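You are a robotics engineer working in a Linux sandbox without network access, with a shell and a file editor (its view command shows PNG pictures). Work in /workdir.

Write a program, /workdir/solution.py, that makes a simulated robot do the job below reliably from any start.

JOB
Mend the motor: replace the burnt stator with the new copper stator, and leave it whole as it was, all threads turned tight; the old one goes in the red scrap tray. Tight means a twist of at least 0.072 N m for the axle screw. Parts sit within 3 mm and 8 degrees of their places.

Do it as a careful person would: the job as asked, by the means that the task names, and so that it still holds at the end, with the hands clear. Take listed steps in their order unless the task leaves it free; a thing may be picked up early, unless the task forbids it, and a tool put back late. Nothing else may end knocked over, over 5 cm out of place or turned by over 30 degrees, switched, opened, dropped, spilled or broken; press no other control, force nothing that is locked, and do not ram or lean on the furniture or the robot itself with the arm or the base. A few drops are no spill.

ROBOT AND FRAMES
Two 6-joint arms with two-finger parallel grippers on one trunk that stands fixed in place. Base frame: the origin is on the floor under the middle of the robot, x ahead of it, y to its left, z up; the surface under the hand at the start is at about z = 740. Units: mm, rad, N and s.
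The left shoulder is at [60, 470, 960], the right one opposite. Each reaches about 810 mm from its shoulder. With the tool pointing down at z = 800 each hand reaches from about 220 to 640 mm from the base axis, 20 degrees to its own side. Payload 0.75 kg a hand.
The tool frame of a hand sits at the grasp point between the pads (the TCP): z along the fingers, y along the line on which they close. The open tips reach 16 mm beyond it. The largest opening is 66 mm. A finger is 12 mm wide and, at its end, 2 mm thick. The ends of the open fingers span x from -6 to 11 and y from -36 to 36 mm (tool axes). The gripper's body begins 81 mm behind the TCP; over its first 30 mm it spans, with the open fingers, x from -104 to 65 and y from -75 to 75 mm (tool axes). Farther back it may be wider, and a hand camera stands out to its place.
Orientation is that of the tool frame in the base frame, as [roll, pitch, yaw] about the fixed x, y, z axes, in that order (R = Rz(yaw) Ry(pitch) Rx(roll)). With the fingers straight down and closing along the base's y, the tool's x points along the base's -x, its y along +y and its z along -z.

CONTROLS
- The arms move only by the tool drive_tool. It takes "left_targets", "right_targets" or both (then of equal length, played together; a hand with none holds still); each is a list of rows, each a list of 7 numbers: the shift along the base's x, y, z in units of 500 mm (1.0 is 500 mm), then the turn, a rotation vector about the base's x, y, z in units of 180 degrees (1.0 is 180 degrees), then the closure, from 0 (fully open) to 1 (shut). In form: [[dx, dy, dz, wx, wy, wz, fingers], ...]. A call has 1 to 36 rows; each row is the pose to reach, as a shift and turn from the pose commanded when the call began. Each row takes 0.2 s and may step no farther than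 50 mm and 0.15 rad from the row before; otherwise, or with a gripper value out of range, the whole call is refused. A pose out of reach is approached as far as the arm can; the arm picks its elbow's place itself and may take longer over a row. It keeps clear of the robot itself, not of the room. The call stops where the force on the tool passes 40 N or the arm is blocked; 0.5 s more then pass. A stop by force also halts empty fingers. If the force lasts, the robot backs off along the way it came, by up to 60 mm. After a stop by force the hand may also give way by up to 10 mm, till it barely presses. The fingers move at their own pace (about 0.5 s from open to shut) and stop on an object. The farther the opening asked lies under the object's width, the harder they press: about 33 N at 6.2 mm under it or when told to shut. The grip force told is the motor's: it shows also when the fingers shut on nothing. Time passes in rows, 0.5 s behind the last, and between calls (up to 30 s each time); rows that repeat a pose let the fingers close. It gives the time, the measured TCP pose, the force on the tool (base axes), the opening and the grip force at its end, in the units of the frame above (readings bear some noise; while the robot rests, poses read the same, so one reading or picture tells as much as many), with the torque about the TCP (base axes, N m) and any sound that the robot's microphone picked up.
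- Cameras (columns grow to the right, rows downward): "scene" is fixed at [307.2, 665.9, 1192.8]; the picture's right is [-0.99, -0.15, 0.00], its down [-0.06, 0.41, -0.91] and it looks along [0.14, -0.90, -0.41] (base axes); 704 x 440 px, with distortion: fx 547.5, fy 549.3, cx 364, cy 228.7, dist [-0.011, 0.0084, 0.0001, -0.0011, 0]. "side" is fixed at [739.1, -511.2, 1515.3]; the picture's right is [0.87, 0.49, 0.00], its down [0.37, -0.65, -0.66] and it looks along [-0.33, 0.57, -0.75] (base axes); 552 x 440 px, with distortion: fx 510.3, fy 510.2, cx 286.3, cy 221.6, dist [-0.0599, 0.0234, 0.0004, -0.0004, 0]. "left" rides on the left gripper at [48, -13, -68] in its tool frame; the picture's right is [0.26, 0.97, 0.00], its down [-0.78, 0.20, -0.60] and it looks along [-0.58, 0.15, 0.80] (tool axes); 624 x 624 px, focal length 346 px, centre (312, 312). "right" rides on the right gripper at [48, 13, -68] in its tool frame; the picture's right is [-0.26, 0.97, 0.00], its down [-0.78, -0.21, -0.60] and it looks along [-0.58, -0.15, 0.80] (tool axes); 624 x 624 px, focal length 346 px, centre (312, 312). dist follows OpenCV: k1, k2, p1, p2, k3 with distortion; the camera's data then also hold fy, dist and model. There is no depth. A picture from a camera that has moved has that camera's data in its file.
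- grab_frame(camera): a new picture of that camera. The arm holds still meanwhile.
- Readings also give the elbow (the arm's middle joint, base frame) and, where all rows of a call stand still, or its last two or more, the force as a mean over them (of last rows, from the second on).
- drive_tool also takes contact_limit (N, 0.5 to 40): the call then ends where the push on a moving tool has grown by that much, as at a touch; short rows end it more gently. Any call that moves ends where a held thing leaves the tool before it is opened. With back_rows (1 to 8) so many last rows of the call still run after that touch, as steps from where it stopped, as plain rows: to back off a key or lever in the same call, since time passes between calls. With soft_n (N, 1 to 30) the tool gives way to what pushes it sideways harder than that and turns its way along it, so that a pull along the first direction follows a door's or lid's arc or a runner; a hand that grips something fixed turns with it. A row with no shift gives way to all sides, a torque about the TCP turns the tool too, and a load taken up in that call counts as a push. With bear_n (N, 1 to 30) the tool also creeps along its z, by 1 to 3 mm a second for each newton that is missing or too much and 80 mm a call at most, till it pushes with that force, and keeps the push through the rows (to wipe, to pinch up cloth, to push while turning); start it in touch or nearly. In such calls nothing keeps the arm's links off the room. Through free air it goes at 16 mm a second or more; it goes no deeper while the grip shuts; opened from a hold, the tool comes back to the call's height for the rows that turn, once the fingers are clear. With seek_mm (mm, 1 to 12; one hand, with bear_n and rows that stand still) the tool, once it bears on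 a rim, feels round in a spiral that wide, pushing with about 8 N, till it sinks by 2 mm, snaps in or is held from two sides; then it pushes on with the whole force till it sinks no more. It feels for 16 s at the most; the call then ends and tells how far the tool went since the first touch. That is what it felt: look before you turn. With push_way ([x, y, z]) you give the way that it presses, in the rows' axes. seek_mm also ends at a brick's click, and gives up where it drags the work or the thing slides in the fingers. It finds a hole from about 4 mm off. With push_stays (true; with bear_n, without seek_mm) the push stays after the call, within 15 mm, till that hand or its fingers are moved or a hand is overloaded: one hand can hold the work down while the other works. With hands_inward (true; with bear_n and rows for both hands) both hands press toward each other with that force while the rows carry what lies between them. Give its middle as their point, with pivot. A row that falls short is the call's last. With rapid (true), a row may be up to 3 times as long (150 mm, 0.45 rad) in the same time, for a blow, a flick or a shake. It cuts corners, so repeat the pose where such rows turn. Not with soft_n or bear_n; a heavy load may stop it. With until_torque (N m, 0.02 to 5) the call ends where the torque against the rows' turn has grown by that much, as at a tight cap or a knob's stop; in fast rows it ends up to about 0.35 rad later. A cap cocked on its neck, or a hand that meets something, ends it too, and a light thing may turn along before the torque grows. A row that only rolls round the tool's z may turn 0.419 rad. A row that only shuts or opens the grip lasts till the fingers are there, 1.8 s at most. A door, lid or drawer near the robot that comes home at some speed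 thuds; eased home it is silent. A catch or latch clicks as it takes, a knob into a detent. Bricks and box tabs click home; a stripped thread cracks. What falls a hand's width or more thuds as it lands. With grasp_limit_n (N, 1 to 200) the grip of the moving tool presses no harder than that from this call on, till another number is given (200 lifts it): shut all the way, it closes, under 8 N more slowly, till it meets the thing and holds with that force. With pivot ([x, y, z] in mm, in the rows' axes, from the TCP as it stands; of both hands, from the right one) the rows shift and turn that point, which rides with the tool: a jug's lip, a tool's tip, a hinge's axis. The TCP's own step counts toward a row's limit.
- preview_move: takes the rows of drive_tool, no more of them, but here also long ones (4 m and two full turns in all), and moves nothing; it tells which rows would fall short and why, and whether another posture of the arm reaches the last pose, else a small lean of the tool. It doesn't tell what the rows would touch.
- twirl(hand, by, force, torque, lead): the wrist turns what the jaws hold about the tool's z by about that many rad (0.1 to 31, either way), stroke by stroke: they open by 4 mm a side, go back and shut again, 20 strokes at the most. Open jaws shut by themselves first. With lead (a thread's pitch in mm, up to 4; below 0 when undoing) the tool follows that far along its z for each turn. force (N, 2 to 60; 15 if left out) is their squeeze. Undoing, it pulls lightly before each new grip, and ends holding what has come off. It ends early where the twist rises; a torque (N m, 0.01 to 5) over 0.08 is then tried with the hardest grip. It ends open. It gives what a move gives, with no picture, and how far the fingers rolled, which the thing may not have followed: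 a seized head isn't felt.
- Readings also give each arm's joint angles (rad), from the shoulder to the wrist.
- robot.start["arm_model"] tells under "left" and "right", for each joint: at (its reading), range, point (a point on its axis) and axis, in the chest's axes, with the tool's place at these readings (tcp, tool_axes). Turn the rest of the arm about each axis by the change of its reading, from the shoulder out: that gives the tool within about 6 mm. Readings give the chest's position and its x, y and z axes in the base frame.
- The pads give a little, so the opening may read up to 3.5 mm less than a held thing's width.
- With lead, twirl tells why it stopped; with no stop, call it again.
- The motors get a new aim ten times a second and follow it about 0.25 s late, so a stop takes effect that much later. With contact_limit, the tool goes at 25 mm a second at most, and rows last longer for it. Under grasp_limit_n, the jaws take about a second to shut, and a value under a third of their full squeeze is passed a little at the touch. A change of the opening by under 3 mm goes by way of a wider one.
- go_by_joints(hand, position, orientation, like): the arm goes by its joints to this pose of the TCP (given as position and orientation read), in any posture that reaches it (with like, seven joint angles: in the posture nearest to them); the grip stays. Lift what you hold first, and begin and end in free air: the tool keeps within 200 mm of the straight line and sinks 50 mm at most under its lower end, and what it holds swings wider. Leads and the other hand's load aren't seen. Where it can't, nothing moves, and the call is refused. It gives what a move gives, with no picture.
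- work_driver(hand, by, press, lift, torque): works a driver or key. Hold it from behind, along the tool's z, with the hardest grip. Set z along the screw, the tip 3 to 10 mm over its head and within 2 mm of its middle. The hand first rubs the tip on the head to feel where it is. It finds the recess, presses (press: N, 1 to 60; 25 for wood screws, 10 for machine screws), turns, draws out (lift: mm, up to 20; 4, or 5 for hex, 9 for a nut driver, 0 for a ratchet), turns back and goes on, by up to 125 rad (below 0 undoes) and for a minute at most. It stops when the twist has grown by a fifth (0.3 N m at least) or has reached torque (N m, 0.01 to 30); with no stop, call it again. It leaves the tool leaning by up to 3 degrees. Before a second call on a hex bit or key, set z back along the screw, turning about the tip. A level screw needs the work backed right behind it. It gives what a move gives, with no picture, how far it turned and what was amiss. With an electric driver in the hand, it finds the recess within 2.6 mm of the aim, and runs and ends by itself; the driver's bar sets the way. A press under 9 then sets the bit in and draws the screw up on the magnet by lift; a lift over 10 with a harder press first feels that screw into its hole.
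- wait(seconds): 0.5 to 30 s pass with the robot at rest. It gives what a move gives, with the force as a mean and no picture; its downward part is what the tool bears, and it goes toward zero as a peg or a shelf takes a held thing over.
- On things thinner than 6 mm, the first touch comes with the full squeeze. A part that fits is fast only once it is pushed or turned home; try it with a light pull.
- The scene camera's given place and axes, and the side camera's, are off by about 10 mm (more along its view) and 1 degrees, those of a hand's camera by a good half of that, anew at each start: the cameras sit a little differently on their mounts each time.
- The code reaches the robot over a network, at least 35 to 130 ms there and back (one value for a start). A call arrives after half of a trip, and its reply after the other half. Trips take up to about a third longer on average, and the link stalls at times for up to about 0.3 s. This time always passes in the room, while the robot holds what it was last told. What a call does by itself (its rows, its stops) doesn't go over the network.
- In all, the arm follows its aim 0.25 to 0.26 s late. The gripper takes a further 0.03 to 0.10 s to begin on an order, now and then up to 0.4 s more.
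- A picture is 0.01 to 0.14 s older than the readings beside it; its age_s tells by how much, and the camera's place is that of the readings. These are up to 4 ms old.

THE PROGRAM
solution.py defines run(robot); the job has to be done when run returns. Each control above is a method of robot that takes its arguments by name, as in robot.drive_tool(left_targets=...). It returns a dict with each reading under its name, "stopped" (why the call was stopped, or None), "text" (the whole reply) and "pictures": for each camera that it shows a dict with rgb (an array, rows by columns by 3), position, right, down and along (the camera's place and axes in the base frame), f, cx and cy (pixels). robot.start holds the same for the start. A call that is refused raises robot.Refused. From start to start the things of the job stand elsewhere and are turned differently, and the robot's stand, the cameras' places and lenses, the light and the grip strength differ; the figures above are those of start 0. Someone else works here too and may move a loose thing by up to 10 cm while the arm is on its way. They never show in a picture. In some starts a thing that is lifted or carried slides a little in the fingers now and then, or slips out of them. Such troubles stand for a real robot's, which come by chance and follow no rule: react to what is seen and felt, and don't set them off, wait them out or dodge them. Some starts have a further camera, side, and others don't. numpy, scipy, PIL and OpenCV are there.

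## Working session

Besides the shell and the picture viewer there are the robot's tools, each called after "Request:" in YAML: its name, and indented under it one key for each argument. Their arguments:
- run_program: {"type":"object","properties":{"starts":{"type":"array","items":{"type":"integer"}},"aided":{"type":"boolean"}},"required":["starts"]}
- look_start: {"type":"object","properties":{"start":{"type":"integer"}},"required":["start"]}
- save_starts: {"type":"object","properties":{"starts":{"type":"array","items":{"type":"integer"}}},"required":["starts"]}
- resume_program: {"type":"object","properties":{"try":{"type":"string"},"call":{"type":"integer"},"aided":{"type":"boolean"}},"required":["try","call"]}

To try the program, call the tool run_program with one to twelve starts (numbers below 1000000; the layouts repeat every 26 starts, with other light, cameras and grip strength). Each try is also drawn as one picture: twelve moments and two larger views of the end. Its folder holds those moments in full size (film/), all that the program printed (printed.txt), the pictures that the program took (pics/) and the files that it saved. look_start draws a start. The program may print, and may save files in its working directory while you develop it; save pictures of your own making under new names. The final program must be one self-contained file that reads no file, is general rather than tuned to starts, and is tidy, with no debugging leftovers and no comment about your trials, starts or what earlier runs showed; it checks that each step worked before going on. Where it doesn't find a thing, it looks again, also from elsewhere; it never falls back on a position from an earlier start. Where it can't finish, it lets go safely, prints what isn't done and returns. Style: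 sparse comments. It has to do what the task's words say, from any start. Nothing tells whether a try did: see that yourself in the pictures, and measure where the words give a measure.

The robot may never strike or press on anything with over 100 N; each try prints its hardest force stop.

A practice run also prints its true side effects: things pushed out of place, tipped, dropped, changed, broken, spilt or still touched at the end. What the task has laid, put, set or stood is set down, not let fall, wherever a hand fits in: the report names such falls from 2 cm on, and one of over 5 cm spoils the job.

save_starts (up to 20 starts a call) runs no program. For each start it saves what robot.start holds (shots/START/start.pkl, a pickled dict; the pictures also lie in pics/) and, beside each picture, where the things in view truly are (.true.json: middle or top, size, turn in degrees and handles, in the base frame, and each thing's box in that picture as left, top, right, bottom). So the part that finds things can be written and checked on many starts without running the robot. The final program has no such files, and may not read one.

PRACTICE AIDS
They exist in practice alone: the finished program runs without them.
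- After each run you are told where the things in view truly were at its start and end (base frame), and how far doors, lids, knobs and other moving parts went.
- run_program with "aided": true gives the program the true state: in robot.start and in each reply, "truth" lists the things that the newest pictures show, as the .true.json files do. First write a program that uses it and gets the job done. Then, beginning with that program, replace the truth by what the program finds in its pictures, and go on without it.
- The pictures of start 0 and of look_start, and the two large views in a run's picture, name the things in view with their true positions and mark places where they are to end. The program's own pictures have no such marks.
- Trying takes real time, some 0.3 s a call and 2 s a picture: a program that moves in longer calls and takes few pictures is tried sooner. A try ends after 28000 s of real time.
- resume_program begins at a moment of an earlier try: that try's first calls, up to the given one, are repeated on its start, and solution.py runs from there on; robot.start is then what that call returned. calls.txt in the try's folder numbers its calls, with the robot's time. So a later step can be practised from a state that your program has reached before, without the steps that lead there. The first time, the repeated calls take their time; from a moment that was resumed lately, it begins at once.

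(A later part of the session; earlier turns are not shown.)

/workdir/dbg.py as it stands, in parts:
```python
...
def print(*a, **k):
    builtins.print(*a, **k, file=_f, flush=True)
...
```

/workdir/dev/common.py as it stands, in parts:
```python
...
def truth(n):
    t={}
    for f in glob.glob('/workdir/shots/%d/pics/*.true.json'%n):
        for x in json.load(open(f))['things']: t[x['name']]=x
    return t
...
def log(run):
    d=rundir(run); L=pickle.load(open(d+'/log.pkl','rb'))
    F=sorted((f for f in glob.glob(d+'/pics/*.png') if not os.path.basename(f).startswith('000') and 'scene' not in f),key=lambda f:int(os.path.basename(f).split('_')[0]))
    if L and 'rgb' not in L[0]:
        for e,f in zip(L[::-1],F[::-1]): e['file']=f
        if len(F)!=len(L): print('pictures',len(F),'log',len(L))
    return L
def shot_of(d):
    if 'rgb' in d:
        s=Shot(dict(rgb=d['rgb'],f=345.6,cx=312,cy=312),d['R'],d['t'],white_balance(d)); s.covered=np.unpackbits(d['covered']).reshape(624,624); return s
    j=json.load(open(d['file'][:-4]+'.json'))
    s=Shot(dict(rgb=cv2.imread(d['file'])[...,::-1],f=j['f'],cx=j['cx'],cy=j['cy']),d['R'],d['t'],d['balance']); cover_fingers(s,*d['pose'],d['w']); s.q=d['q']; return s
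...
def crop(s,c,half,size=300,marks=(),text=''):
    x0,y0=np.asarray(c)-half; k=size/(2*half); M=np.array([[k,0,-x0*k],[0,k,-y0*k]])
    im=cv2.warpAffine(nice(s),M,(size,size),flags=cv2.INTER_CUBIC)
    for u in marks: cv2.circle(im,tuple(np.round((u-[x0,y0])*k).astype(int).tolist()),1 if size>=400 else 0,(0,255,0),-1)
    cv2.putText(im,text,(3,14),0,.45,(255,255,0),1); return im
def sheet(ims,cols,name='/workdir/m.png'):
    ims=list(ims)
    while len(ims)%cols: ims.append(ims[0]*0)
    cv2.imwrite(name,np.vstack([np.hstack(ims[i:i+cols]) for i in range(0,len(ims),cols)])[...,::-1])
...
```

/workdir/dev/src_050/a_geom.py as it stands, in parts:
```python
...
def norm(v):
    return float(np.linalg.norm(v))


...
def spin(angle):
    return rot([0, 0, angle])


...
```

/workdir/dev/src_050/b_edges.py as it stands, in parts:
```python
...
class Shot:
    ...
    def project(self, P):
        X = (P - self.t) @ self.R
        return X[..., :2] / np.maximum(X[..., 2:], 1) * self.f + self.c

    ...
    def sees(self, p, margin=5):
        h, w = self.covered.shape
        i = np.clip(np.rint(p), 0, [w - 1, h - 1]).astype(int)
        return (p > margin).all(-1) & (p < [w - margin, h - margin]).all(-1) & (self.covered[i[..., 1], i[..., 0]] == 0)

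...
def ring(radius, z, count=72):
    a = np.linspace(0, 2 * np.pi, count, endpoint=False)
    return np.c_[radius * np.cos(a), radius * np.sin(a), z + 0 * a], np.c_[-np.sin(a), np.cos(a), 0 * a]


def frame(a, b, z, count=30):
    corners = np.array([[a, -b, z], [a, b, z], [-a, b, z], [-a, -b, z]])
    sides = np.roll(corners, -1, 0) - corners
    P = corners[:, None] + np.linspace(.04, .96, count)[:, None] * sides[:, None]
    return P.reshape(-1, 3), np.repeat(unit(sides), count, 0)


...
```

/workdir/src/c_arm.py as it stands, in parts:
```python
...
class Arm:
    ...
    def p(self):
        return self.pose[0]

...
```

View /workdir/m.png

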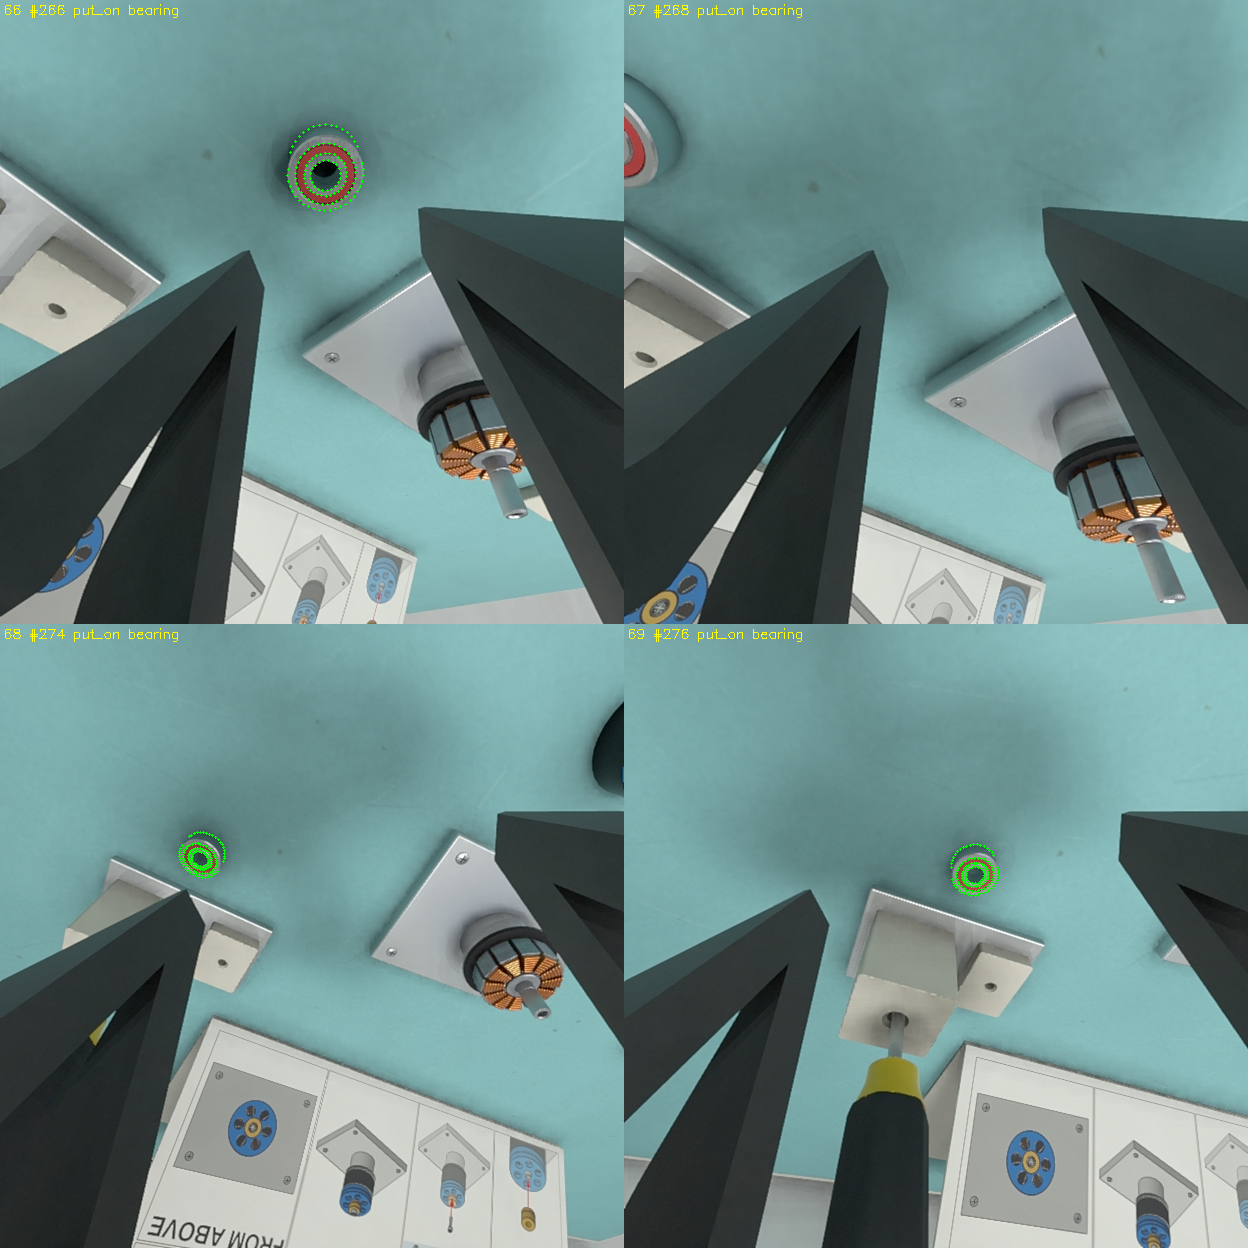

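```bash
cd /workdir && python3 - <<'E'
exec(open('/workdir/dev/common.py').read())
t=truth(15)
for k,v in t.items(): print(k,{a:b for a,b in v.items() if a not in('box','name')})
print()
for n in range(26):
    t=truth(n)
    h=[v for k,v in t.items() if 'holder' in k]; d=[v for k,v in t.items() if 'driver' in k and 'holder' not in k]
    m=[v for k,v in t.items() if k=='rotor bell']
    if h and d:
        h,d,m=h[0],d[0],m[0]
        c=lambda v: np.array(v.get('middle',v.get('top')))
        print(n,c(h),h['size'],h.get('turn'),c(d)-c(h), c(d)-c(m), m.get('turn'))
E
```

```text
copper stator {'centre': [355.0, 87.0, 749.0], 'size': [40.0, 40.0, 17.0], 'yaw': 31.0, 'tilt': 0, 'foot_top_z': [740.0, 757.0]}
ball bearing {'centre': [465.0, -50.0, 798.0], 'size': [21.0, 21.0, 11.0], 'yaw': -90.0, 'tilt': 0, 'foot_top_z': [792.0, 803.0]}
rotor bell {'centre': [465.0, -50.0, 792.0], 'size': [49.0, 49.0, 32.0], 'yaw': -90.0, 'tilt': 0, 'foot_top_z': [776.0, 808.0]}
brass cup washer {'centre': [465.0, -50.0, 812.0], 'size': [17.0, 17.0, 9.0], 'yaw': -90.0, 'tilt': 0, 'foot_top_z': [808.0, 817.0]}
axle screw {'centre': [465.0, -50.0, 811.0], 'size': [9.0, 9.0, 20.0], 'yaw': -90.0, 'tilt': 0, 'foot_top_z': [801.0, 821.0]}
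burnt stator {'centre': [465.0, -50.0, 784.0], 'size': [40.0, 40.0, 17.0], 'yaw': -90.0, 'tilt': 0, 'foot_top_z': [775.0, 792.0]}
scrap {'top': [324.0, 247.0, 744.0], 'size': [124.0, 94.0], 'yaw': -113.0}
yellow screwdriver {'centre': [546.0, -246.0, 824.0], 'size': [28.0, 24.0, 156.0], 'yaw': -95.0, 'tilt': 2, 'foot_top_z': [746.0, 902.0]}
red scrap tray {'centre': [324.0, 247.0, 756.0], 'size': [130.0, 100.0, 32.0], 'yaw': -113.0, 'tilt': 0, 'foot_top_z': [740.0, 772.0]}
stator holder {'centre': [480.0, 165.0, 749.0], 'size': [64.0, 64.0, 18.0], 'yaw': -90.0, 'tilt': 0, 'foot_top_z': [740.0, 758.0]}
screwdriver holder {'centre': [547.0, -226.0, 768.0], 'size': [100.0, 64.0, 56.0], 'yaw': -95.0, 'tilt': 0, 'foot_top_z': [740.0, 796.0]}
motor leaflet {'centre': [737.0, 10.0, 873.0], 'size': [420.0, 193.0, 265.0], 'yaw': -97.0, 'tilt': 0, 'foot_top_z': [740.0, 1005.0]}
Traceback (most recent call last):
  File "<stdin>", line 12, in <module>
TypeError: unsupported operand type(s) for -: 'NoneType' and 'NoneType'
```

```bash
cd /workdir && cat src/a_geom.py src/b_edges.py
```

```text
"""Replace the burnt stator of the lift motor: strip the axle, swap the stator, rebuild, tighten."""
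import copy
from functools import lru_cache

import cv2
import numpy as np
from scipy.ndimage import gaussian_filter1d
from scipy.spatial.transform import Rotation

UP = np.array([0., 0., 1.])
DOWN = np.diag([-1., 1., -1.])
JOINTS = [0, 1, 3, 4, 5, 6]


class Trouble(Exception):
    pass


def vec(*v):
    return np.array(v, float)


def norm(v):
    return float(np.linalg.norm(v))


def unit(v):
    return v / (np.linalg.norm(v, axis=-1, keepdims=True) + 1e-12)


def rot(v):
    return Rotation.from_rotvec(v).as_matrix()


def rotvec(R):
    return Rotation.from_matrix(R).as_rotvec()


def spin(angle):
    return rot([0, 0, angle])


def orthonormal(R):
    u, _, v = np.linalg.svd(R)
    return u @ v


def between(a, b):
    """The least turn that takes direction a to b."""
    axis = np.cross(a, b)
    return unit(axis) * np.arctan2(norm(axis), a @ b)


def tilt(R):
    return float(np.arccos(np.clip(abs(R[2, 2]), 0, 1)))


def levelled(R):
    return rot(between(R[:, 2], UP * np.sign(R[2, 2]))) @ R


def azimuth(v):
    return float(np.arctan2(v[1], v[0]))


def wrap(a, period=2 * np.pi):
    return (a + period / 2) % period - period / 2


def facing(yaw, lean=0.):
    """Tool axes with the fingers down, the camera looking toward yaw and the tips swung that way by lean."""
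    return spin(yaw) @ rot([0, -lean, 0]) @ DOWN


class Chain:
    def __init__(self, model, chest):
        self.at = np.array(model['at'])[JOINTS]
        self.limits = np.array(model['range'])[JOINTS]
        self.points = np.array(model['point'])[JOINTS] + chest
        self.axes = unit(np.array(model['axis'])[JOINTS])
        self.tcp = np.array(model['tcp']) + chest
        self.R = orthonormal(np.array(model['tool_axes']).T)
        self.shoulder = self.points[1]
        upper, self.forearm = self.points[2] - self.shoulder, norm(self.points[4] - self.points[2])
        self.span = norm(upper) + self.forearm
        self.hand = norm(self.tcp - self.points[4])
        lowest = rot(self.axes[1] * (self.limits[1, 1] - self.at[1])) @ upper
        self.lowest_elbow = norm(lowest[:2]), lowest[2]

    def forward(self, q):
        R, t, axes, points = np.eye(3), np.zeros(3), [], []
        turns = Rotation.from_rotvec(self.axes * (q - self.at)[:, None]).as_matrix()
        for axis, point, Q in zip(self.axes, self.points, turns):
            axes.append(R @ axis)
            points.append(R @ point + t)
            t = t + R @ (point - Q @ point)
            R = R @ Q
        p = R @ self.tcp + t
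        return p, R @ self.R, np.vstack([np.cross(axes, p - np.array(points)).T, np.transpose(axes)])

    def inverse(self, p, R, q):
        q = np.array(q, float)
        for _ in range(40):
            p0, R0, J = self.forward(q)
            step = np.linalg.lstsq(J, np.r_[p - p0, rotvec(R @ R0.T)], rcond=None)[0]
            q += step / max(1, np.abs(step).max() / .3)
            q[2] = max(q[2], .3)
            if np.abs(step).max() < 1e-6:
                break
        return q

    def slack(self, p, R):
        """How much farther the wrist could go from the shoulder at this tool pose."""
        wrist, (elbow_r, elbow_z) = p - self.hand * R[..., 2] - self.shoulder, self.lowest_elbow
        r, z = np.linalg.norm(wrist[..., :2], axis=-1), wrist[..., 2]
        return np.where(z * elbow_r > r * elbow_z, self.span - np.hypot(r, z), self.forearm - np.hypot(r - elbow_r, z - elbow_z))


# Hue and its spread, then ranges of saturation and value, once the table's colour has been brought to TEAL.
TEAL = vec(90, 143, 143)
COLOURS = {'table': (180, 13, (.24, .52), (45, 400)), 'blue': (211, 16, (.6, 1), (35, 400)),
           'red': (357, 13, (.45, 1), (30, 400)), 'copper': (24, 14, (.35, 1), (60, 400)),
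           'yellow': (48, 12, (.5, 1), (70, 400)), 'dark': (0, 180, (0, .6), (0, 58)),
           'brass': (44, 14, (.36, 1), (55, 400)), 'black': (0, 180, (0, 1), (-1, 36))}


def disc(radius):
    return cv2.getStructuringElement(cv2.MORPH_ELLIPSE, (2 * radius + 1,) * 2)


def white_balance(picture):
    rgb = np.asarray(picture['rgb'])[..., :3].astype(np.float32)
    h, s, v = cv2.split(cv2.cvtColor(rgb, cv2.COLOR_RGB2HSV))
    table = (np.abs(h - 180) < 28) & (s > .2) & (s < .6) & (v > 50)
    return TEAL / np.median(rgb[table], 0) if table.mean() > .05 else np.ones(3)


def sample(image, p):
    p = np.asarray(p, np.float32)
    flat = p.reshape(-1, p.shape[-2], 2)
    out = cv2.remap(image, flat[..., 0], flat[..., 1], cv2.INTER_LINEAR, borderMode=cv2.BORDER_REPLICATE)
    return out.reshape(p.shape[:-1] + image.shape[2:])


class Shot:
    """A picture with the place (t) and axes (R) of its camera; covered marks what the hand hides."""

    def __init__(self, picture, R=None, t=None, balance=1.):
        self.image = (np.asarray(picture['rgb'])[..., :3] * balance).astype(np.float32)
        self.f = vec(picture['f'], picture.get('fy', picture['f']))
        self.c = vec(picture['cx'], picture['cy']) - .5
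        self.R = orthonormal(np.stack([picture[k] for k in ('right', 'down', 'along')], 1)) if R is None else R
        self.t = np.array(picture['position'], float) if t is None else t
        self.covered = np.zeros(self.image.shape[:2], np.uint8)

    def redrawn(self, image):
        shot = copy.copy(self)
        shot.image = image
        return shot

    def greyness(self):
        """The picture as bare metal shows in it: light and even, whatever the shading."""
        return self.redrawn(np.dstack([255 * self.image.min(2) / (self.image.max(2) + 20), .2 * self.image.mean(2)]))

    def project(self, P):
        X = (P - self.t) @ self.R
        return X[..., :2] / np.maximum(X[..., 2:], 1) * self.f + self.c

    def ray(self, p):
        u = (np.asarray(p, float) - self.c) / self.f
        return np.concatenate([u, np.ones_like(u[..., :1])], -1) @ self.R.T

    def drop(self, p, z):
        d = self.ray(p)
        return self.t + d * ((z - self.t[2]) / np.minimum(d[..., 2:], -1e-3))

    def sees(self, p, margin=5):
        h, w = self.covered.shape
        i = np.clip(np.rint(p), 0, [w - 1, h - 1]).astype(int)
        return (p > margin).all(-1) & (p < [w - margin, h - margin]).all(-1) & (self.covered[i[..., 1], i[..., 0]] == 0)

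    @lru_cache(2)
    def coloured(self, name):
        h, s, v = cv2.split(cv2.cvtColor(cv2.GaussianBlur(self.image, (0, 0), .8), cv2.COLOR_RGB2HSV))
        hue, spread, saturation, value = COLOURS[name]
        mask = (np.abs(wrap(h - hue, 360)) <= spread) & (s >= saturation[0]) & (s <= saturation[1])
        return (mask & (v > value[0]) & (v < value[1]) & (self.covered == 0)).astype(np.float32)

    def share(self, name, P, unseen=0.):
        """How many of the points in view have this colour, as a share."""
        p = self.project(P)
        seen = self.sees(p)
        return float(sample(self.coloured(name), p)[seen].mean()) if seen.sum() > len(p) / 4 else unseen

    def blobs(self, name, z, join=3):
        """Patches of a colour, as places on the plane at z with their areas in square mm."""
        mask = cv2.morphologyEx(self.coloured(name), cv2.MORPH_CLOSE, disc(join)).astype(np.uint8)
        for contour in cv2.findContours(mask, cv2.RETR_EXTERNAL, cv2.CHAIN_APPROX_NONE)[0]:
            if len(contour) > 16 and (unit(self.ray(contour[:, 0]))[:, 2] < -.35).all():
                hull = self.drop(cv2.convexHull(contour)[:, 0], z)[:, :2].astype(np.float32)
                m = cv2.moments(hull)
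                if m['m00'] > 20:
                    yield vec(m['m10'] / m['m00'], m['m01'] / m['m00'], z), m['m00'], hull

    def across(self, P, T):
        """Image points and outward normals of edge points P that run anticlockwise along T."""
        p = self.project(P)
        d = unit(self.project(P + .01 * T) - p)
        return p, np.stack([-d[..., 1], d[..., 0]], -1)

    @lru_cache(1)
    def slopes(self):
        g = cv2.GaussianBlur(np.sqrt(self.image + 8), (0, 0), 1.3)
        return [cv2.Sobel(g, cv2.CV_32F, a, 1 - a, scale=.125) for a in (1, 0)]

    def contrast(self, p, n):
        gx, gy = self.slopes()
        return np.linalg.norm(sample(gx, p) * n[..., :1] + sample(gy, p) * n[..., 1:], axis=-1)

    def edges(self, p, n, reach):
        """Offset along n and strength of the sharpest edge near each p."""
        s = np.arange(-reach - 3, reach + 3.01, .5)
        profile = sample(self.image, p[:, None] + s[:, None] * n[:, None])
        d = 2 * np.linalg.norm(gaussian_filter1d(profile, 1.6, axis=1, order=1), axis=2)
        peak = (d[:, 6:-6] >= d[:, 5:-7]) & (d[:, 6:-6] >= d[:, 7:-5])
        rank = np.where(peak, np.sqrt(d[:, 6:-6]) / (1 + .5 * (s[6:-6] / reach) ** 2), 0)
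        i, k = np.arange(len(p)), rank.argmax(1) + 6
        bend = np.minimum(d[i, k - 1] - 2 * d[i, k] + d[i, k + 1], -1e-6)
        return s[k] + np.clip(.25 * (d[i, k - 1] - d[i, k + 1]) / bend, -.5, .5), d[i, k] * peak.any(1)


class Fit:
    def __init__(self, R, t, share, count, information):
        self.R, self.t, self.share, self.count, self.information = R, t, share, count, information
        self.match = 0.

    def score(self):
        return self.match + self.share + self.count / 200


def fit_outline(shot, outline, R, t, prior, reaches=(4, 2.5, 1.5, 1.5), centre=None):
    """Pose (R, t) that lays outline(camera place in the thing's frame) on the picture's edges.

    prior holds the standard deviations of shift and turn about centre (the first guess if left out)."""
    R0, t0 = (R, t) if centre is None else centre
    stiff = np.diag(1 / np.asarray(prior, float) ** 2) if np.ndim(prior) == 1 else prior
    share, count, information = 0., 0, np.zeros((6, 6))
    for reach in reaches:
        P, T = outline((shot.t - t) @ R)
        p, n = shot.across(P @ R.T + t, T @ R.T)
        seen = shot.sees(p)
        if seen.sum() < 8:
            return Fit(R, t, 0., 0, np.zeros((6, 6)))
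        P, p, n = P[seen], p[seen], n[seen]
        offset, strength = shot.edges(p, n, reach)
        goal, found = p + offset[:, None] * n, strength > 2
        for scale in (reach / 2, reach / 3, reach / 4, reach / 4):
            W = P @ R.T + t
            X = (W - shot.t) @ shot.R
            e = ((X[:, :2] / X[:, 2:] * shot.f + shot.c - goal) * n).sum(1)
            m = n * shot.f / X[:, 2:]
            g = np.c_[m, -(m * X[:, :2]).sum(1) / X[:, 2]] @ shot.R.T
            A = np.c_[g, np.cross(W - t, g)]
            weight = found / (1 + (e / scale) ** 2) ** 1.5 * min(1, 25 / len(e)) / scale ** 2
            information = A.T @ (A * weight[:, None])
            x = -np.linalg.solve(information + stiff, A.T @ (weight * e) + stiff @ np.r_[t - t0, rotvec(R @ R0.T)])
            R, t = rot(x[3:]) @ R, t + x[:3]
        good = found & (np.abs(e) < .9)
        share, count = good.mean(), int(good.sum())
    return Fit(R, t, share, count, information)


def best_shift(shot, outline, R, t, shifts):
    """Of the given shifts of a thing, the one that shows most contrast along its outline."""
    P, T = outline((shot.t - t) @ R)
    every = max(1, len(P) // 90)
    p, n = shot.across((P[::every] @ R.T + t)[None] + shifts[:, None], (T[::every] @ R.T)[None])
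    seen = shot.sees(p)
    score = (np.tanh(shot.contrast(p, n) / .5) * seen).sum(1) / (seen.sum(1) + .15 * p.shape[1])
    return t + shifts[score.argmax()], score.max()


def grid(half, step):
    axes = [np.arange(-np.floor(h / step), np.floor(h / step) + .5) * step for h in half]
    return np.stack(np.meshgrid(*axes, indexing='ij'), -1).reshape(-1, len(half))


def ring(radius, z, count=72):
    a = np.linspace(0, 2 * np.pi, count, endpoint=False)
    return np.c_[radius * np.cos(a), radius * np.sin(a), z + 0 * a], np.c_[-np.sin(a), np.cos(a), 0 * a]


def frame(a, b, z, count=30):
    corners = np.array([[a, -b, z], [a, b, z], [-a, b, z], [-a, -b, z]])
    sides = np.roll(corners, -1, 0) - corners
    P = corners[:, None] + np.linspace(.04, .96, count)[:, None] * sides[:, None]
    return P.reshape(-1, 3), np.repeat(unit(sides), count, 0)


def segment(a, b, count=3):
    a, b = vec(*a), vec(*b)
    return np.linspace(a, b, count), np.tile(unit(b - a), (count, 1))


def around(P, count):
    return np.vstack([np.asarray(P, float) @ spin(2 * np.pi * i / count).T for i in range(count)])


def repeated(edge, count):
    return around(edge[0], count), around(edge[1], count)


def turned_away(edge, eye):
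    """Edge points whose side wall the eye can't see, so that they lie on the silhouette."""
    P, T = edge
    return (np.cross(T, UP) * (eye - P)).sum(1) < 0


def behind(P, eye, radius, low, high, axis=(0, 0)):
    """Points that an upright cylinder hides from an eye above them."""
    start = np.maximum(low, P[:, 2])
    slant = (eye - P)[:, :2] / np.maximum(eye[2] - P[:, 2:], 1)
    a = P[:, :2] - axis + slant * (start - P[:, 2])[:, None]
    d = slant * (high - start)[:, None]
    s = np.clip(-(a * d).sum(1) / ((d * d).sum(1) + 1e-9), 0, 1)
    return (start < high) & (np.linalg.norm(a + s[:, None] * d, axis=1) < radius)


def only(edge, keep):
    return edge[0][keep], edge[1][keep]


def far_side(edge, eye):
    return only(edge, turned_away(edge, eye))


def near_side(edge, eye):
    return only(edge, ~turned_away(edge, eye))


def unhidden(edge, eye, *cylinder):
    return only(edge, ~behind(edge[0], eye, *cylinder))


def joined(*edges):
    return np.vstack([e[0] for e in edges]), np.vstack([e[1] for e in edges])


# The three straight edges of a fingertip, in tool axes from its pad's plane.
FINGER = np.array([[[10.5, 7.36, 4.], [8.1, 2.01, 16.15]],
                   [[8.1, 0., 16.15], [-1.6, -.13, 15.84]],
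                   [[-1.6, -.13, 15.84], [-5.9, 1.08, 4.05]]])
TIP = 16.


def finger_outline(width):
    edges = []
    for side in (-1, 1):
        for (a, b), s in zip(FINGER, (np.linspace(-.8, .9, 24), np.linspace(.15, .85, 8), np.linspace(.1, 1.8, 24))):
            P = (a + s[:, None] * (b - a) + [0, width / 2, 0]) * [1, side, 1]
            edges.append((P, np.tile(unit(b - a) * [side, 1, side], (len(s), 1))))
    return joined(*edges)


def find_mount(picture, R, t, width):
    """Place of a hand camera in its tool frame, from the outline of the dark fingers."""
    shot, outline = Shot(picture, R, t), finger_outline(width)
    light = cv2.GaussianBlur(np.log(shot.image.max(2) + 10), (0, 0), 2)
    shifts = (grid((13, 13, 18), 1.5) * [1, 1, 1.5]) @ R.T
    p, n = shot.across(outline[0][None, ::2] + shifts[:, None], outline[1][None, ::2])
    score = np.clip(sample(light, p + 5 * n) - sample(light, p - 5 * n), -1, 1).mean(1)
    fit = fit_outline(shot, lambda eye: outline, np.eye(3), shifts[score.argmax()], [30] * 3 + [.03] * 3, (7, 4, 2, 1.5, 1.5))
    return fit.R.T @ R, fit.R.T @ (t - fit.t), fit.share


def cover(shot, P):
    hull = cv2.convexHull(np.rint(shot.project(P)).astype(np.int32))
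    cv2.fillConvexPoly(shot.covered, hull, 1)
    cv2.polylines(shot.covered, [hull], True, 1, 9)


def cover_fingers(shot, p, R, width):
    a, b, c = FINGER
    corners = np.array([a[1], b[0], b[1], c[0] + 5.2 * (c[1] - c[0]), a[1] + 5.2 * (a[0] - a[1]), [24, 30, -44]])
    for side in (-1, 1):
        cover(shot, ((corners + [0, width / 2, 0]) * [1, side, 1]) @ R.T + p)
```

```bash
cd /workdir && python3 - <<'E'
exec(open('/workdir/dev/common.py').read())
for n in range(26):
    t=truth(n)
    c=lambda v: np.array(v['centre'])
    h,d,m,s=t.get('screwdriver holder'),t.get('yellow screwdriver'),t['rotor bell'],t.get('stator holder')
    if h and d:
        Rh=spin(np.radians(h['yaw']));Rm=spin(np.radians(m['yaw']+90))
        print(n,'holder',(c(h)-c(m))@Rm,h['size'],h['yaw']-m['yaw'],'drv in holder',(c(d)-c(h))@Rh,d['tilt'],'| stator holder',(c(s)-c(m))@Rm if s else None, 'cu',((c(t['copper stator'])-c(m))@Rm)[:2] if 'copper stator' in t else None,m['yaw'])
E
grep -n "cap\|driver" dbg.py | head; cat src/c_arm.py
```

```text
0 holder [-118. -256.  -24.] [100.0, 64.0, 56.0] -39.0 drv in holder [19.99  0.74 56.  ] 2 | stator holder [ 15. 215. -43.] cu [ 34. -49.] -90.0
1 holder [ -76. -153.  -24.] [100.0, 64.0, 56.0] -23.0 drv in holder [20.62  0.06 56.  ] 2 | stator holder [ 15. 215. -43.] cu [-109.  -39.] -90.0
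2 holder [ -60. -206.  -24.] [100.0, 64.0, 56.0] 29.0 drv in holder [19.72  0.5  56.  ] 2 | stator holder [ 15. 215. -43.] cu [62. 47.] -90.0
3 holder [ -36. -208.  -24.] [100.0, 64.0, 56.0] -38.0 drv in holder [20.61 -0.39 56.  ] 2 | stator holder [ 15. 215. -43.] cu [-37.  25.] -90.0
4 holder [  -9. -199.  -24.] [100.0, 64.0, 56.0] -33.0 drv in holder [20.25  0.03 56.  ] 2 | stator holder [ 15. 215. -43.] cu [-126.  -35.] -90.0
5 holder [ -87. -105.  -24.] [100.0, 64.0, 56.0] 36.0 drv in holder [20.   0.3 56. ] 2 | stator holder [ 15. 215. -43.] cu [-40.  -2.] -90.0
6 holder [  82. -271.  -24.] [100.0, 64.0, 56.0] 24.0 drv in holder [19.7  -0.01 56.  ] 2 | stator holder [ 15. 215. -43.] cu [  25. -135.] -90.0
7 holder [  61. -202.  -24.] [100.0, 64.0, 56.0] 18.0 drv in holder [19.92 -0.16 56.  ] 2 | stator holder [ 15. 215. -43.] cu [-66. -60.] -90.0
8 holder [  11. -155.  -24.] [100.0, 64.0, 56.0] -1.0 drv in holder [20.    0.35 56.  ] 2 | stator holder [ 22. 219. -43.] cu [  2. 169.] -90.0
9 holder [  -4. -199.  -24.] [100.0, 64.0, 56.0] 0.0 drv in holder [20. -0. 56.] 2 | stator holder [ 15. 215. -43.] cu [-137.   12.] -90.0
10 holder [ -99. -173.  -24.] [100.0, 64.0, 56.0] 10.0 drv in holder [19.41  0.64 56.  ] 2 | stator holder [ 15. 215. -43.] cu [125. -26.] -90.0
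11 holder [ -91. -140.  -24.] [100.0, 64.0, 56.0] 36.0 drv in holder [20.22 -1.09 56.  ] 2 | stator holder [ 15. 215. -43.] cu [ 73. -41.] -90.0
12 holder [  90. -158.  -24.] [100.0, 64.0, 56.0] 8.0 drv in holder [20.22  0.19 56.  ] 2 | stator holder [ 15. 215. -43.] cu [-62.  23.] -90.0
13 holder [-118. -220.  -24.] [100.0, 64.0, 56.0] -20.0 drv in holder [20.25 -0.08 56.  ] 2 | stator holder [ 15. 215. -43.] cu [-101.   89.] -90.0
14 holder [ -76. -256.  -24.] [100.0, 64.0, 56.0] 8.0 drv in holder [20.22  0.19 56.  ] 2 | stator holder [ 15. 215. -43.] cu [ 18. 287.] -90.0
15 holder [  82. -176.  -24.] [100.0, 64.0, 56.0] -5.0 drv in holder [20.01  0.75 56.  ] 2 | stator holder [ 15. 215. -43.] cu [-110.  137.] -90.0
16 holder [  60. -214.  -24.] [100.0, 64.0, 56.0] 19.0 drv in holder [19.92 -0.51 56.  ] 2 | stator holder [-51. 130. -43.] cu [-99. 120.] -90.0
17 holder [  99. -190.  -24.] [100.0, 64.0, 56.0] 27.0 drv in holder [20.12 -0.15 56.  ] 2 | stator holder [ 15. 215. -43.] cu [125.  43.] -90.0
18 holder [-114. -234.  -24.] [100.0, 64.0, 56.0] 38.0 drv in holder [19.82  1.01 56.  ] 2 | stator holder [ 15. 215. -43.] cu [-64.  48.] -90.0
19 holder [  10. -181.  -24.] [100.0, 64.0, 56.0] 15.0 drv in holder [20.61 -0.35 56.  ] 2 | stator holder [ 15. 215. -43.] cu [ 84. -35.] -90.0
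20 holder [  39. -230.  -24.] [100.0, 64.0, 56.0] 40.0 drv in holder [19.85  0.32 56.  ] 2 | stator holder [-84. 108. -43.] cu [-95. 146.] -90.0
21 holder [   5. -281.  -24.] [100.0, 64.0, 56.0] -30.0 drv in holder [20.59  0.34 56.  ] 2 | stator holder [ 15. 215. -43.] cu [104. -86.] -90.0
22 holder [  18. -193.  -24.] [100.0, 64.0, 56.0] 22.0 drv in holder [19.69  0.67 56.  ] 2 | stator holder [ 15. 215. -43.] cu [ 34. 108.] -90.0
23 holder [  53. -248.  -24.] [100.0, 64.0, 56.0] 10.0 drv in holder [20.22 -0.52 56.  ] 2 | stator holder [ 15. 215. -43.] cu [-105.  302.] -90.0
24 holder [  -7. -177.  -24.] [100.0, 64.0, 56.0] -13.0 drv in holder [19.64 -0.6  56.  ] 2 | stator holder [ 15. 215. -43.] cu [ 59. 123.] -90.0
25 holder [-118. -250.  -24.] [100.0, 64.0, 56.0] 22.0 drv in holder [20.61  0.3  56.  ] 2 | stator holder [ 15. 215. -43.] cu [91. 30.] -90.0
112:            if i == 0: print('   things', job.tray.t, job.copper.t, 'driver', job.bench.driver, 'heading', np.degrees(job.heading), 'lean %.2f' % job.lean, job.right.mount_known, job.left.mount_known)


# Per joint, rad: half the play that friction leaves about the command, and the sag under the arm's weight.
PLAY = vec(2.5, 14, 6, 4, 5, 4) / 1000
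SAG = vec(0, -22, -7, 0, 1, 0) / 1000
RUN_UP = vec(6, 12, 10, 12, 12, 12) / 1000
OPEN = 66.
ROLL = 2.9


class Stuck(Trouble):
    pass


class Lost(Trouble):
    def __init__(self, thing, how='is not where it was'):
        super().__init__(f'the {thing.name} {how}')
        self.thing = thing


class Arm:
    """One arm. Poses count from the top of the motor's plate, under the axle (the site), and are true ones:
    the readings are corrected by the joint offsets that the pictures reveal."""

    def __init__(self, robot, hand, state):
        self.robot, self.hand, self.state = robot, hand, state
        self.side = 1 if hand == 'left' else -1
        self.chain = Chain(robot.start['arm_model'][hand], np.array(robot.start['chest position']))
        self.site = np.eye(3), vec(0, 0, 750)
        self.offsets, self.sag, self.landings, self.heading = np.zeros(6), SAG, 0, np.zeros(6)
        self.aim, self.in_step, self.closure = self.q, False, 0.
        self.load = self.held = None
        self.views = []
        picture = robot.start['pictures'][hand]
        given, (p, R) = Shot(picture), self.read_pose()
        self.given_mount = self.mount = R.T @ given.R, R.T @ (given.t - p)
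        self.balance = white_balance(picture)
        self.mount_known = False
        self.measure_mount(picture)

    def reading(self, name):
        return self.state[f'{self.hand}_{name}']

    def read_pose(self):
        return np.array(self.reading('position'), float), Rotation.from_euler('xyz', self.reading('orientation')).as_matrix()

    def to_site(self, p, R=np.eye(3)):
        return (p - self.site[1]) @ self.site[0], self.site[0].T @ R

    def from_site(self, p, R):
        return p @ self.site[0].T + self.site[1], self.site[0] @ R

    def place(self, q):
        return self.to_site(*self.chain.forward(q + self.offsets)[:2])

    @property
    def q(self):
        return self.chain.inverse(*self.read_pose(), np.array(self.reading('joint angles'))[JOINTS])

    @property
    def pose(self):
        return self.place(self.q)

    @property
    def p(self):
        return self.pose[0]

    @property
    def R(self):
        return self.pose[1]

    @property
    def width(self):
        return self.reading('gripper_width')

    def slack(self, p, R):
        return self.chain.slack(*self.from_site(p, R))

    def outward(self, p):
        """The yaw that looks from the shoulder toward p."""
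        return azimuth(p - self.to_site(self.chain.shoulder)[0])

    def within_reach(self, p, R):
        """p, drawn toward the shoulder if it is too far off."""
        p, back = np.array(p, float), spin(self.outward(p))[:, 0] * 3
        for _ in range(200):
            if self.slack(p, R) > 5:
                break
            p -= back
        return p

    def leaned(self, p, R, slack):
        """R, with the tips swung outward as far as it takes to have this much slack."""
        angle = np.clip((slack - self.slack(p, R)) / self.chain.hand, 0, .15)
        return rot(-angle * spin(self.outward(p))[:, 1]) @ R

    def joints_for(self, p, R, near=None):
        return self.chain.inverse(*self.from_site(p, R), (self.q if near is None else near) + self.offsets) - self.offsets

    def note(self, reply):
        self.state.update({k: v for k, v in reply.items() if k.startswith(('left_', 'right_'))})
        return reply

    def jump(self, q):
        """Go by the joints, which also makes the commanded pose known exactly."""
        aim = q + self.sag
        p, R, _ = self.chain.forward(aim)
        try:
            reply = self.note(self.robot.go_by_joints(hand=self.hand, position=p.tolist(), like=np.insert(aim, 2, 0).tolist(),
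                                                      orientation=Rotation.from_matrix(R).as_euler('xyz').tolist()))
        except self.robot.Refused:
            return
        self.in_step = not reply['stopped']
        self.aim = aim if self.in_step else self.q + self.sag

    def play(self, aims, closures=None):
        """Send joint aims as rows of drive_tool; a step that is too long for a row is split."""
        closures = [self.closure] * len(aims) if closures is None else closures
        steps, last = [], self.aim
        for aim, closure in zip(aims, closures):
            (p0, R0, _), (p1, R1, _) = self.chain.forward(last), self.chain.forward(aim)
            if self.in_step and np.abs(aim - last)[:5].max() < 1e-9:
                parts = int(abs(aim[5] - last[5]) / .415) + 1
            else:
                parts = int(max(norm(p1 - p0) / 44, norm(rotvec(R1 @ R0.T)) / .14, np.abs(aim - last).max() / .3)) + 1
            steps += [(last + (aim - last) * i / parts, closure) for i in range(1, parts + 1)]
            last = aim
        while steps:
            (p0, R0, _), rows = self.chain.forward(self.aim), []
            for aim, closure in steps[:36]:
                p, R, _ = self.chain.forward(aim)
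                rows.append([*((p - p0) / 500).tolist(), *(rotvec(R @ R0.T) / np.pi).tolist(), float(closure)])
            try:
                reply = self.note(self.robot.drive_tool(**{self.hand + '_targets': rows}))
            except self.robot.Refused as refusal:
                raise Trouble(f'a move was refused ({refusal})')
            self.aim, self.closure, steps = aim, closure, steps[36:]
            if reply['stopped']:
                self.aim, self.in_step, steps = self.q + self.sag, False, []
            if self.load and self.width < self.load.width - 8:
                self.load.fell = True
                raise Lost(self.let_go(), 'slipped out of the fingers')
        return not reply['stopped']

    def follow(self, poses):
        qs = [self.q]
        for p, R in poses:
            qs.append(self.joints_for(p, R, qs[-1]))
        return qs

    def line(self, p, R, step):
        """Joint angles along the straight line to a pose, both ends included."""
        p0, R0 = self.pose
        turn = rotvec(R @ R0.T)
        count = int(max(norm(p - p0) / step, norm(turn) / .13)) + 1
        return self.follow((p0 + s * (p - p0), rot(s * turn) @ R0) for s in np.arange(1, count + 1) / count)

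    def lead(self, qs):
        """Aims that take the joints through these angles in spite of sag and friction."""
        aims = []
        for before, q in zip(qs, qs[1:]):
            self.heading = np.where(np.abs(q - before) > 4e-4, np.sign(q - before), self.heading)
            aims.append(q + self.sag + self.heading * PLAY)
        return aims

    def learn(self, q):
        """The sag is a running mean of the misses since the arm came here."""
        self.landings += 1
        self.sag = self.sag + np.clip(q - self.q, -.025, .025) / min(self.landings + .7, 5)

    def move(self, p, R, step=40.):
        return self.play(self.lead(self.line(p, R, step)))

    def land(self, p, R, side=.5, height=1., tries=6, rise=12 * UP, worst=30.):
        """Come down on a pose till it is met; friction repeats only when each joint arrives the same way."""
        goal = self.joints_for(p, R)
        back = self.joints_for(p + rise, R, goal) - goal
        back = np.where(np.abs(back) > .001, np.sign(back), 1) * np.maximum(np.abs(back), RUN_UP)
        for _ in range(tries):
            free = self.play(self.lead(self.line(p + rise, R, 25)[:-1] + [goal + back * s for s in (1, 1, .6, .25, 0)]))
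            miss = self.p - p
            if not free or miss[2] > worst:
                return False
            self.learn(goal)
            if norm(miss[:2]) < side and abs(miss[2]) < height:
                break
        return norm(miss[:2]) < 2 * side and abs(miss[2]) < 2 * height

    def grip(self, width):
        return self.play([self.aim], [float(np.clip(1 - width / OPEN, 0, 1))])

    def roll(self, angle):
        return self.play([np.r_[self.aim[:5], angle]])

    def twist(self, angle):
        """Roll the wrist with no push left in the other joints."""
        self.heading, easy = np.zeros(6), (self.q + self.sag)[:5]
        return self.play([np.r_[easy, self.aim[5]], np.r_[easy, angle]])

    def relax(self):
        """Take off whatever push the command still holds."""
        self.heading = np.zeros(6)
        self.play([self.q + self.sag])

    def lower(self, p, R):
        """Go straight down toward p for as long as the tool makes way; tells whether it got there."""
        height = self.p[2] - p[2]
        while True:
            self.move(p + max(height - 9, -6) * UP, R, step=2.5)
            before, height = height, self.p[2] - p[2]
            if height < 1.8 or before - height < 1.5 or norm((self.p - p)[:2]) > 3.5:
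                return height < 1.8

    def hold(self, part):
        p, R = self.pose
        self.load, self.held, part.fell = part, (R.T @ part.R, (part.t - p) @ R), False

    def carry_along(self):
        p, R = self.pose
        self.load.R, self.load.t = R @ self.held[0], p + R @ self.held[1]

    def let_go(self):
        self.carry_along()
        part, self.load = self.load, None
        return part

    def measure_mount(self, picture):
        R, t, share = find_mount(picture, *self.given_mount, self.width)
        if share > .85:
            self.mount, self.mount_known = (R, t), True

    def look(self):
        picture = self.robot.grab_frame(camera=self.hand)['pictures'][self.hand]
        if not self.mount_known and self.width > OPEN - 3:
            self.measure_mount(picture)
        shot = Shot(picture, balance=self.balance)
        shot.q = self.q
        self.place_camera(shot)
        cover_fingers(shot, *self.pose, self.width)
        return shot

    def place_camera(self, shot):
        p, R = self.place(shot.q)
        shot.R, shot.t = R @ self.mount[0], p + R @ self.mount[1]

    def shift_site(self, by):
        self.site = self.site[0], self.site[1] + self.site[0] @ by

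    def calibrate(self, shot, fit):
        """Work out the joint offsets and the site anew, with one more view of the motor."""
        p, R = self.place(shot.q)
        noise = np.diag(vec(.4, .4, .5, .002, .002, .003) ** 2)
        weight = np.linalg.inv(np.linalg.inv(fit.information + np.diag(vec(1, 1, 1, 100, 100, 100) * 1e-3)) + noise)
        axes = np.kron(np.eye(2), self.site[0])
        self.views.append((shot.q, R.T @ fit.R, R.T @ (fit.t - p), axes @ weight @ axes.T))
        for _ in range(3):
            H = np.diag(np.r_[[1 / .04 ** 2] * 6, 1e-6, 1e-6, 1 / 3 ** 2, 1e-3])
            b = H @ np.r_[self.offsets, 0, 0, self.site[1][2] - 750, 0]
            for q, R_seen, t_seen, weight in self.views:
                p, R, J = self.chain.forward(q + self.offsets)
                e = np.r_[p + R @ t_seen - self.site[1], rotvec(R @ R_seen @ self.site[0].T)]
                A = np.c_[J, -np.eye(6)[:, [0, 1, 2, 5]]]
                A[:3, :6] += np.cross(J[3:].T, R @ t_seen).T
                H, b = H + A.T @ weight @ A, b + A.T @ weight @ e
            x = -np.linalg.solve(H, b)
            self.offsets = self.offsets + x[:6]
            self.site = spin(x[9]) @ self.site[0], self.site[1] + x[6:9]
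```

```bash
cd /workdir && cat > dev/holder.py <<'E'
exec(open('/workdir/dev/common.py').read())
L=log('056_start145')
t=truth(15); m=np.array([465,-50,750.]); h=t['screwdriver holder']; c=np.array(h['centre'])-m; Rh=spin(np.radians(h['yaw']))
def box(x0,x1,y,z0,z1):
    out=[]
    for z in (z0,z1): out.append(frame((x1-x0)/2,y,z,25)[0]+[(x0+x1)/2,0,0])
    return np.vstack(out)@Rh.T+[c[0],c[1],0]
P=np.vstack([box(-50,50,32,-10,-4),box(-2,42,22,-4,46),box(-46,-14,16,-4,12)])
d=np.array(t['yellow screwdriver']['centre'])-m
P=np.vstack([P]+[ring(r,z,24)[0]+[d[0],d[1],0] for r,z in ((3,46),(8,62),(13,76),(14,150))])
ims=[]
for e in L:
    s=shot_of(e); p=s.project(P)
    if ((P-s.t)@s.R)[:,2].min()>20 and s.sees(p).mean()>.6:
        ims.append((np.linalg.norm(s.t-c),crop(s,p[:300].mean(0),max(70,np.ptp(p[:300],axis=0).max()*.9),500,p,'#%s'%e['n'])))
ims.sort(key=lambda a:a[0]); print(len(ims))
sheet([i for _,i in ims[:6]],3)
E
python3 dev/holder.py
```

```text
17
```

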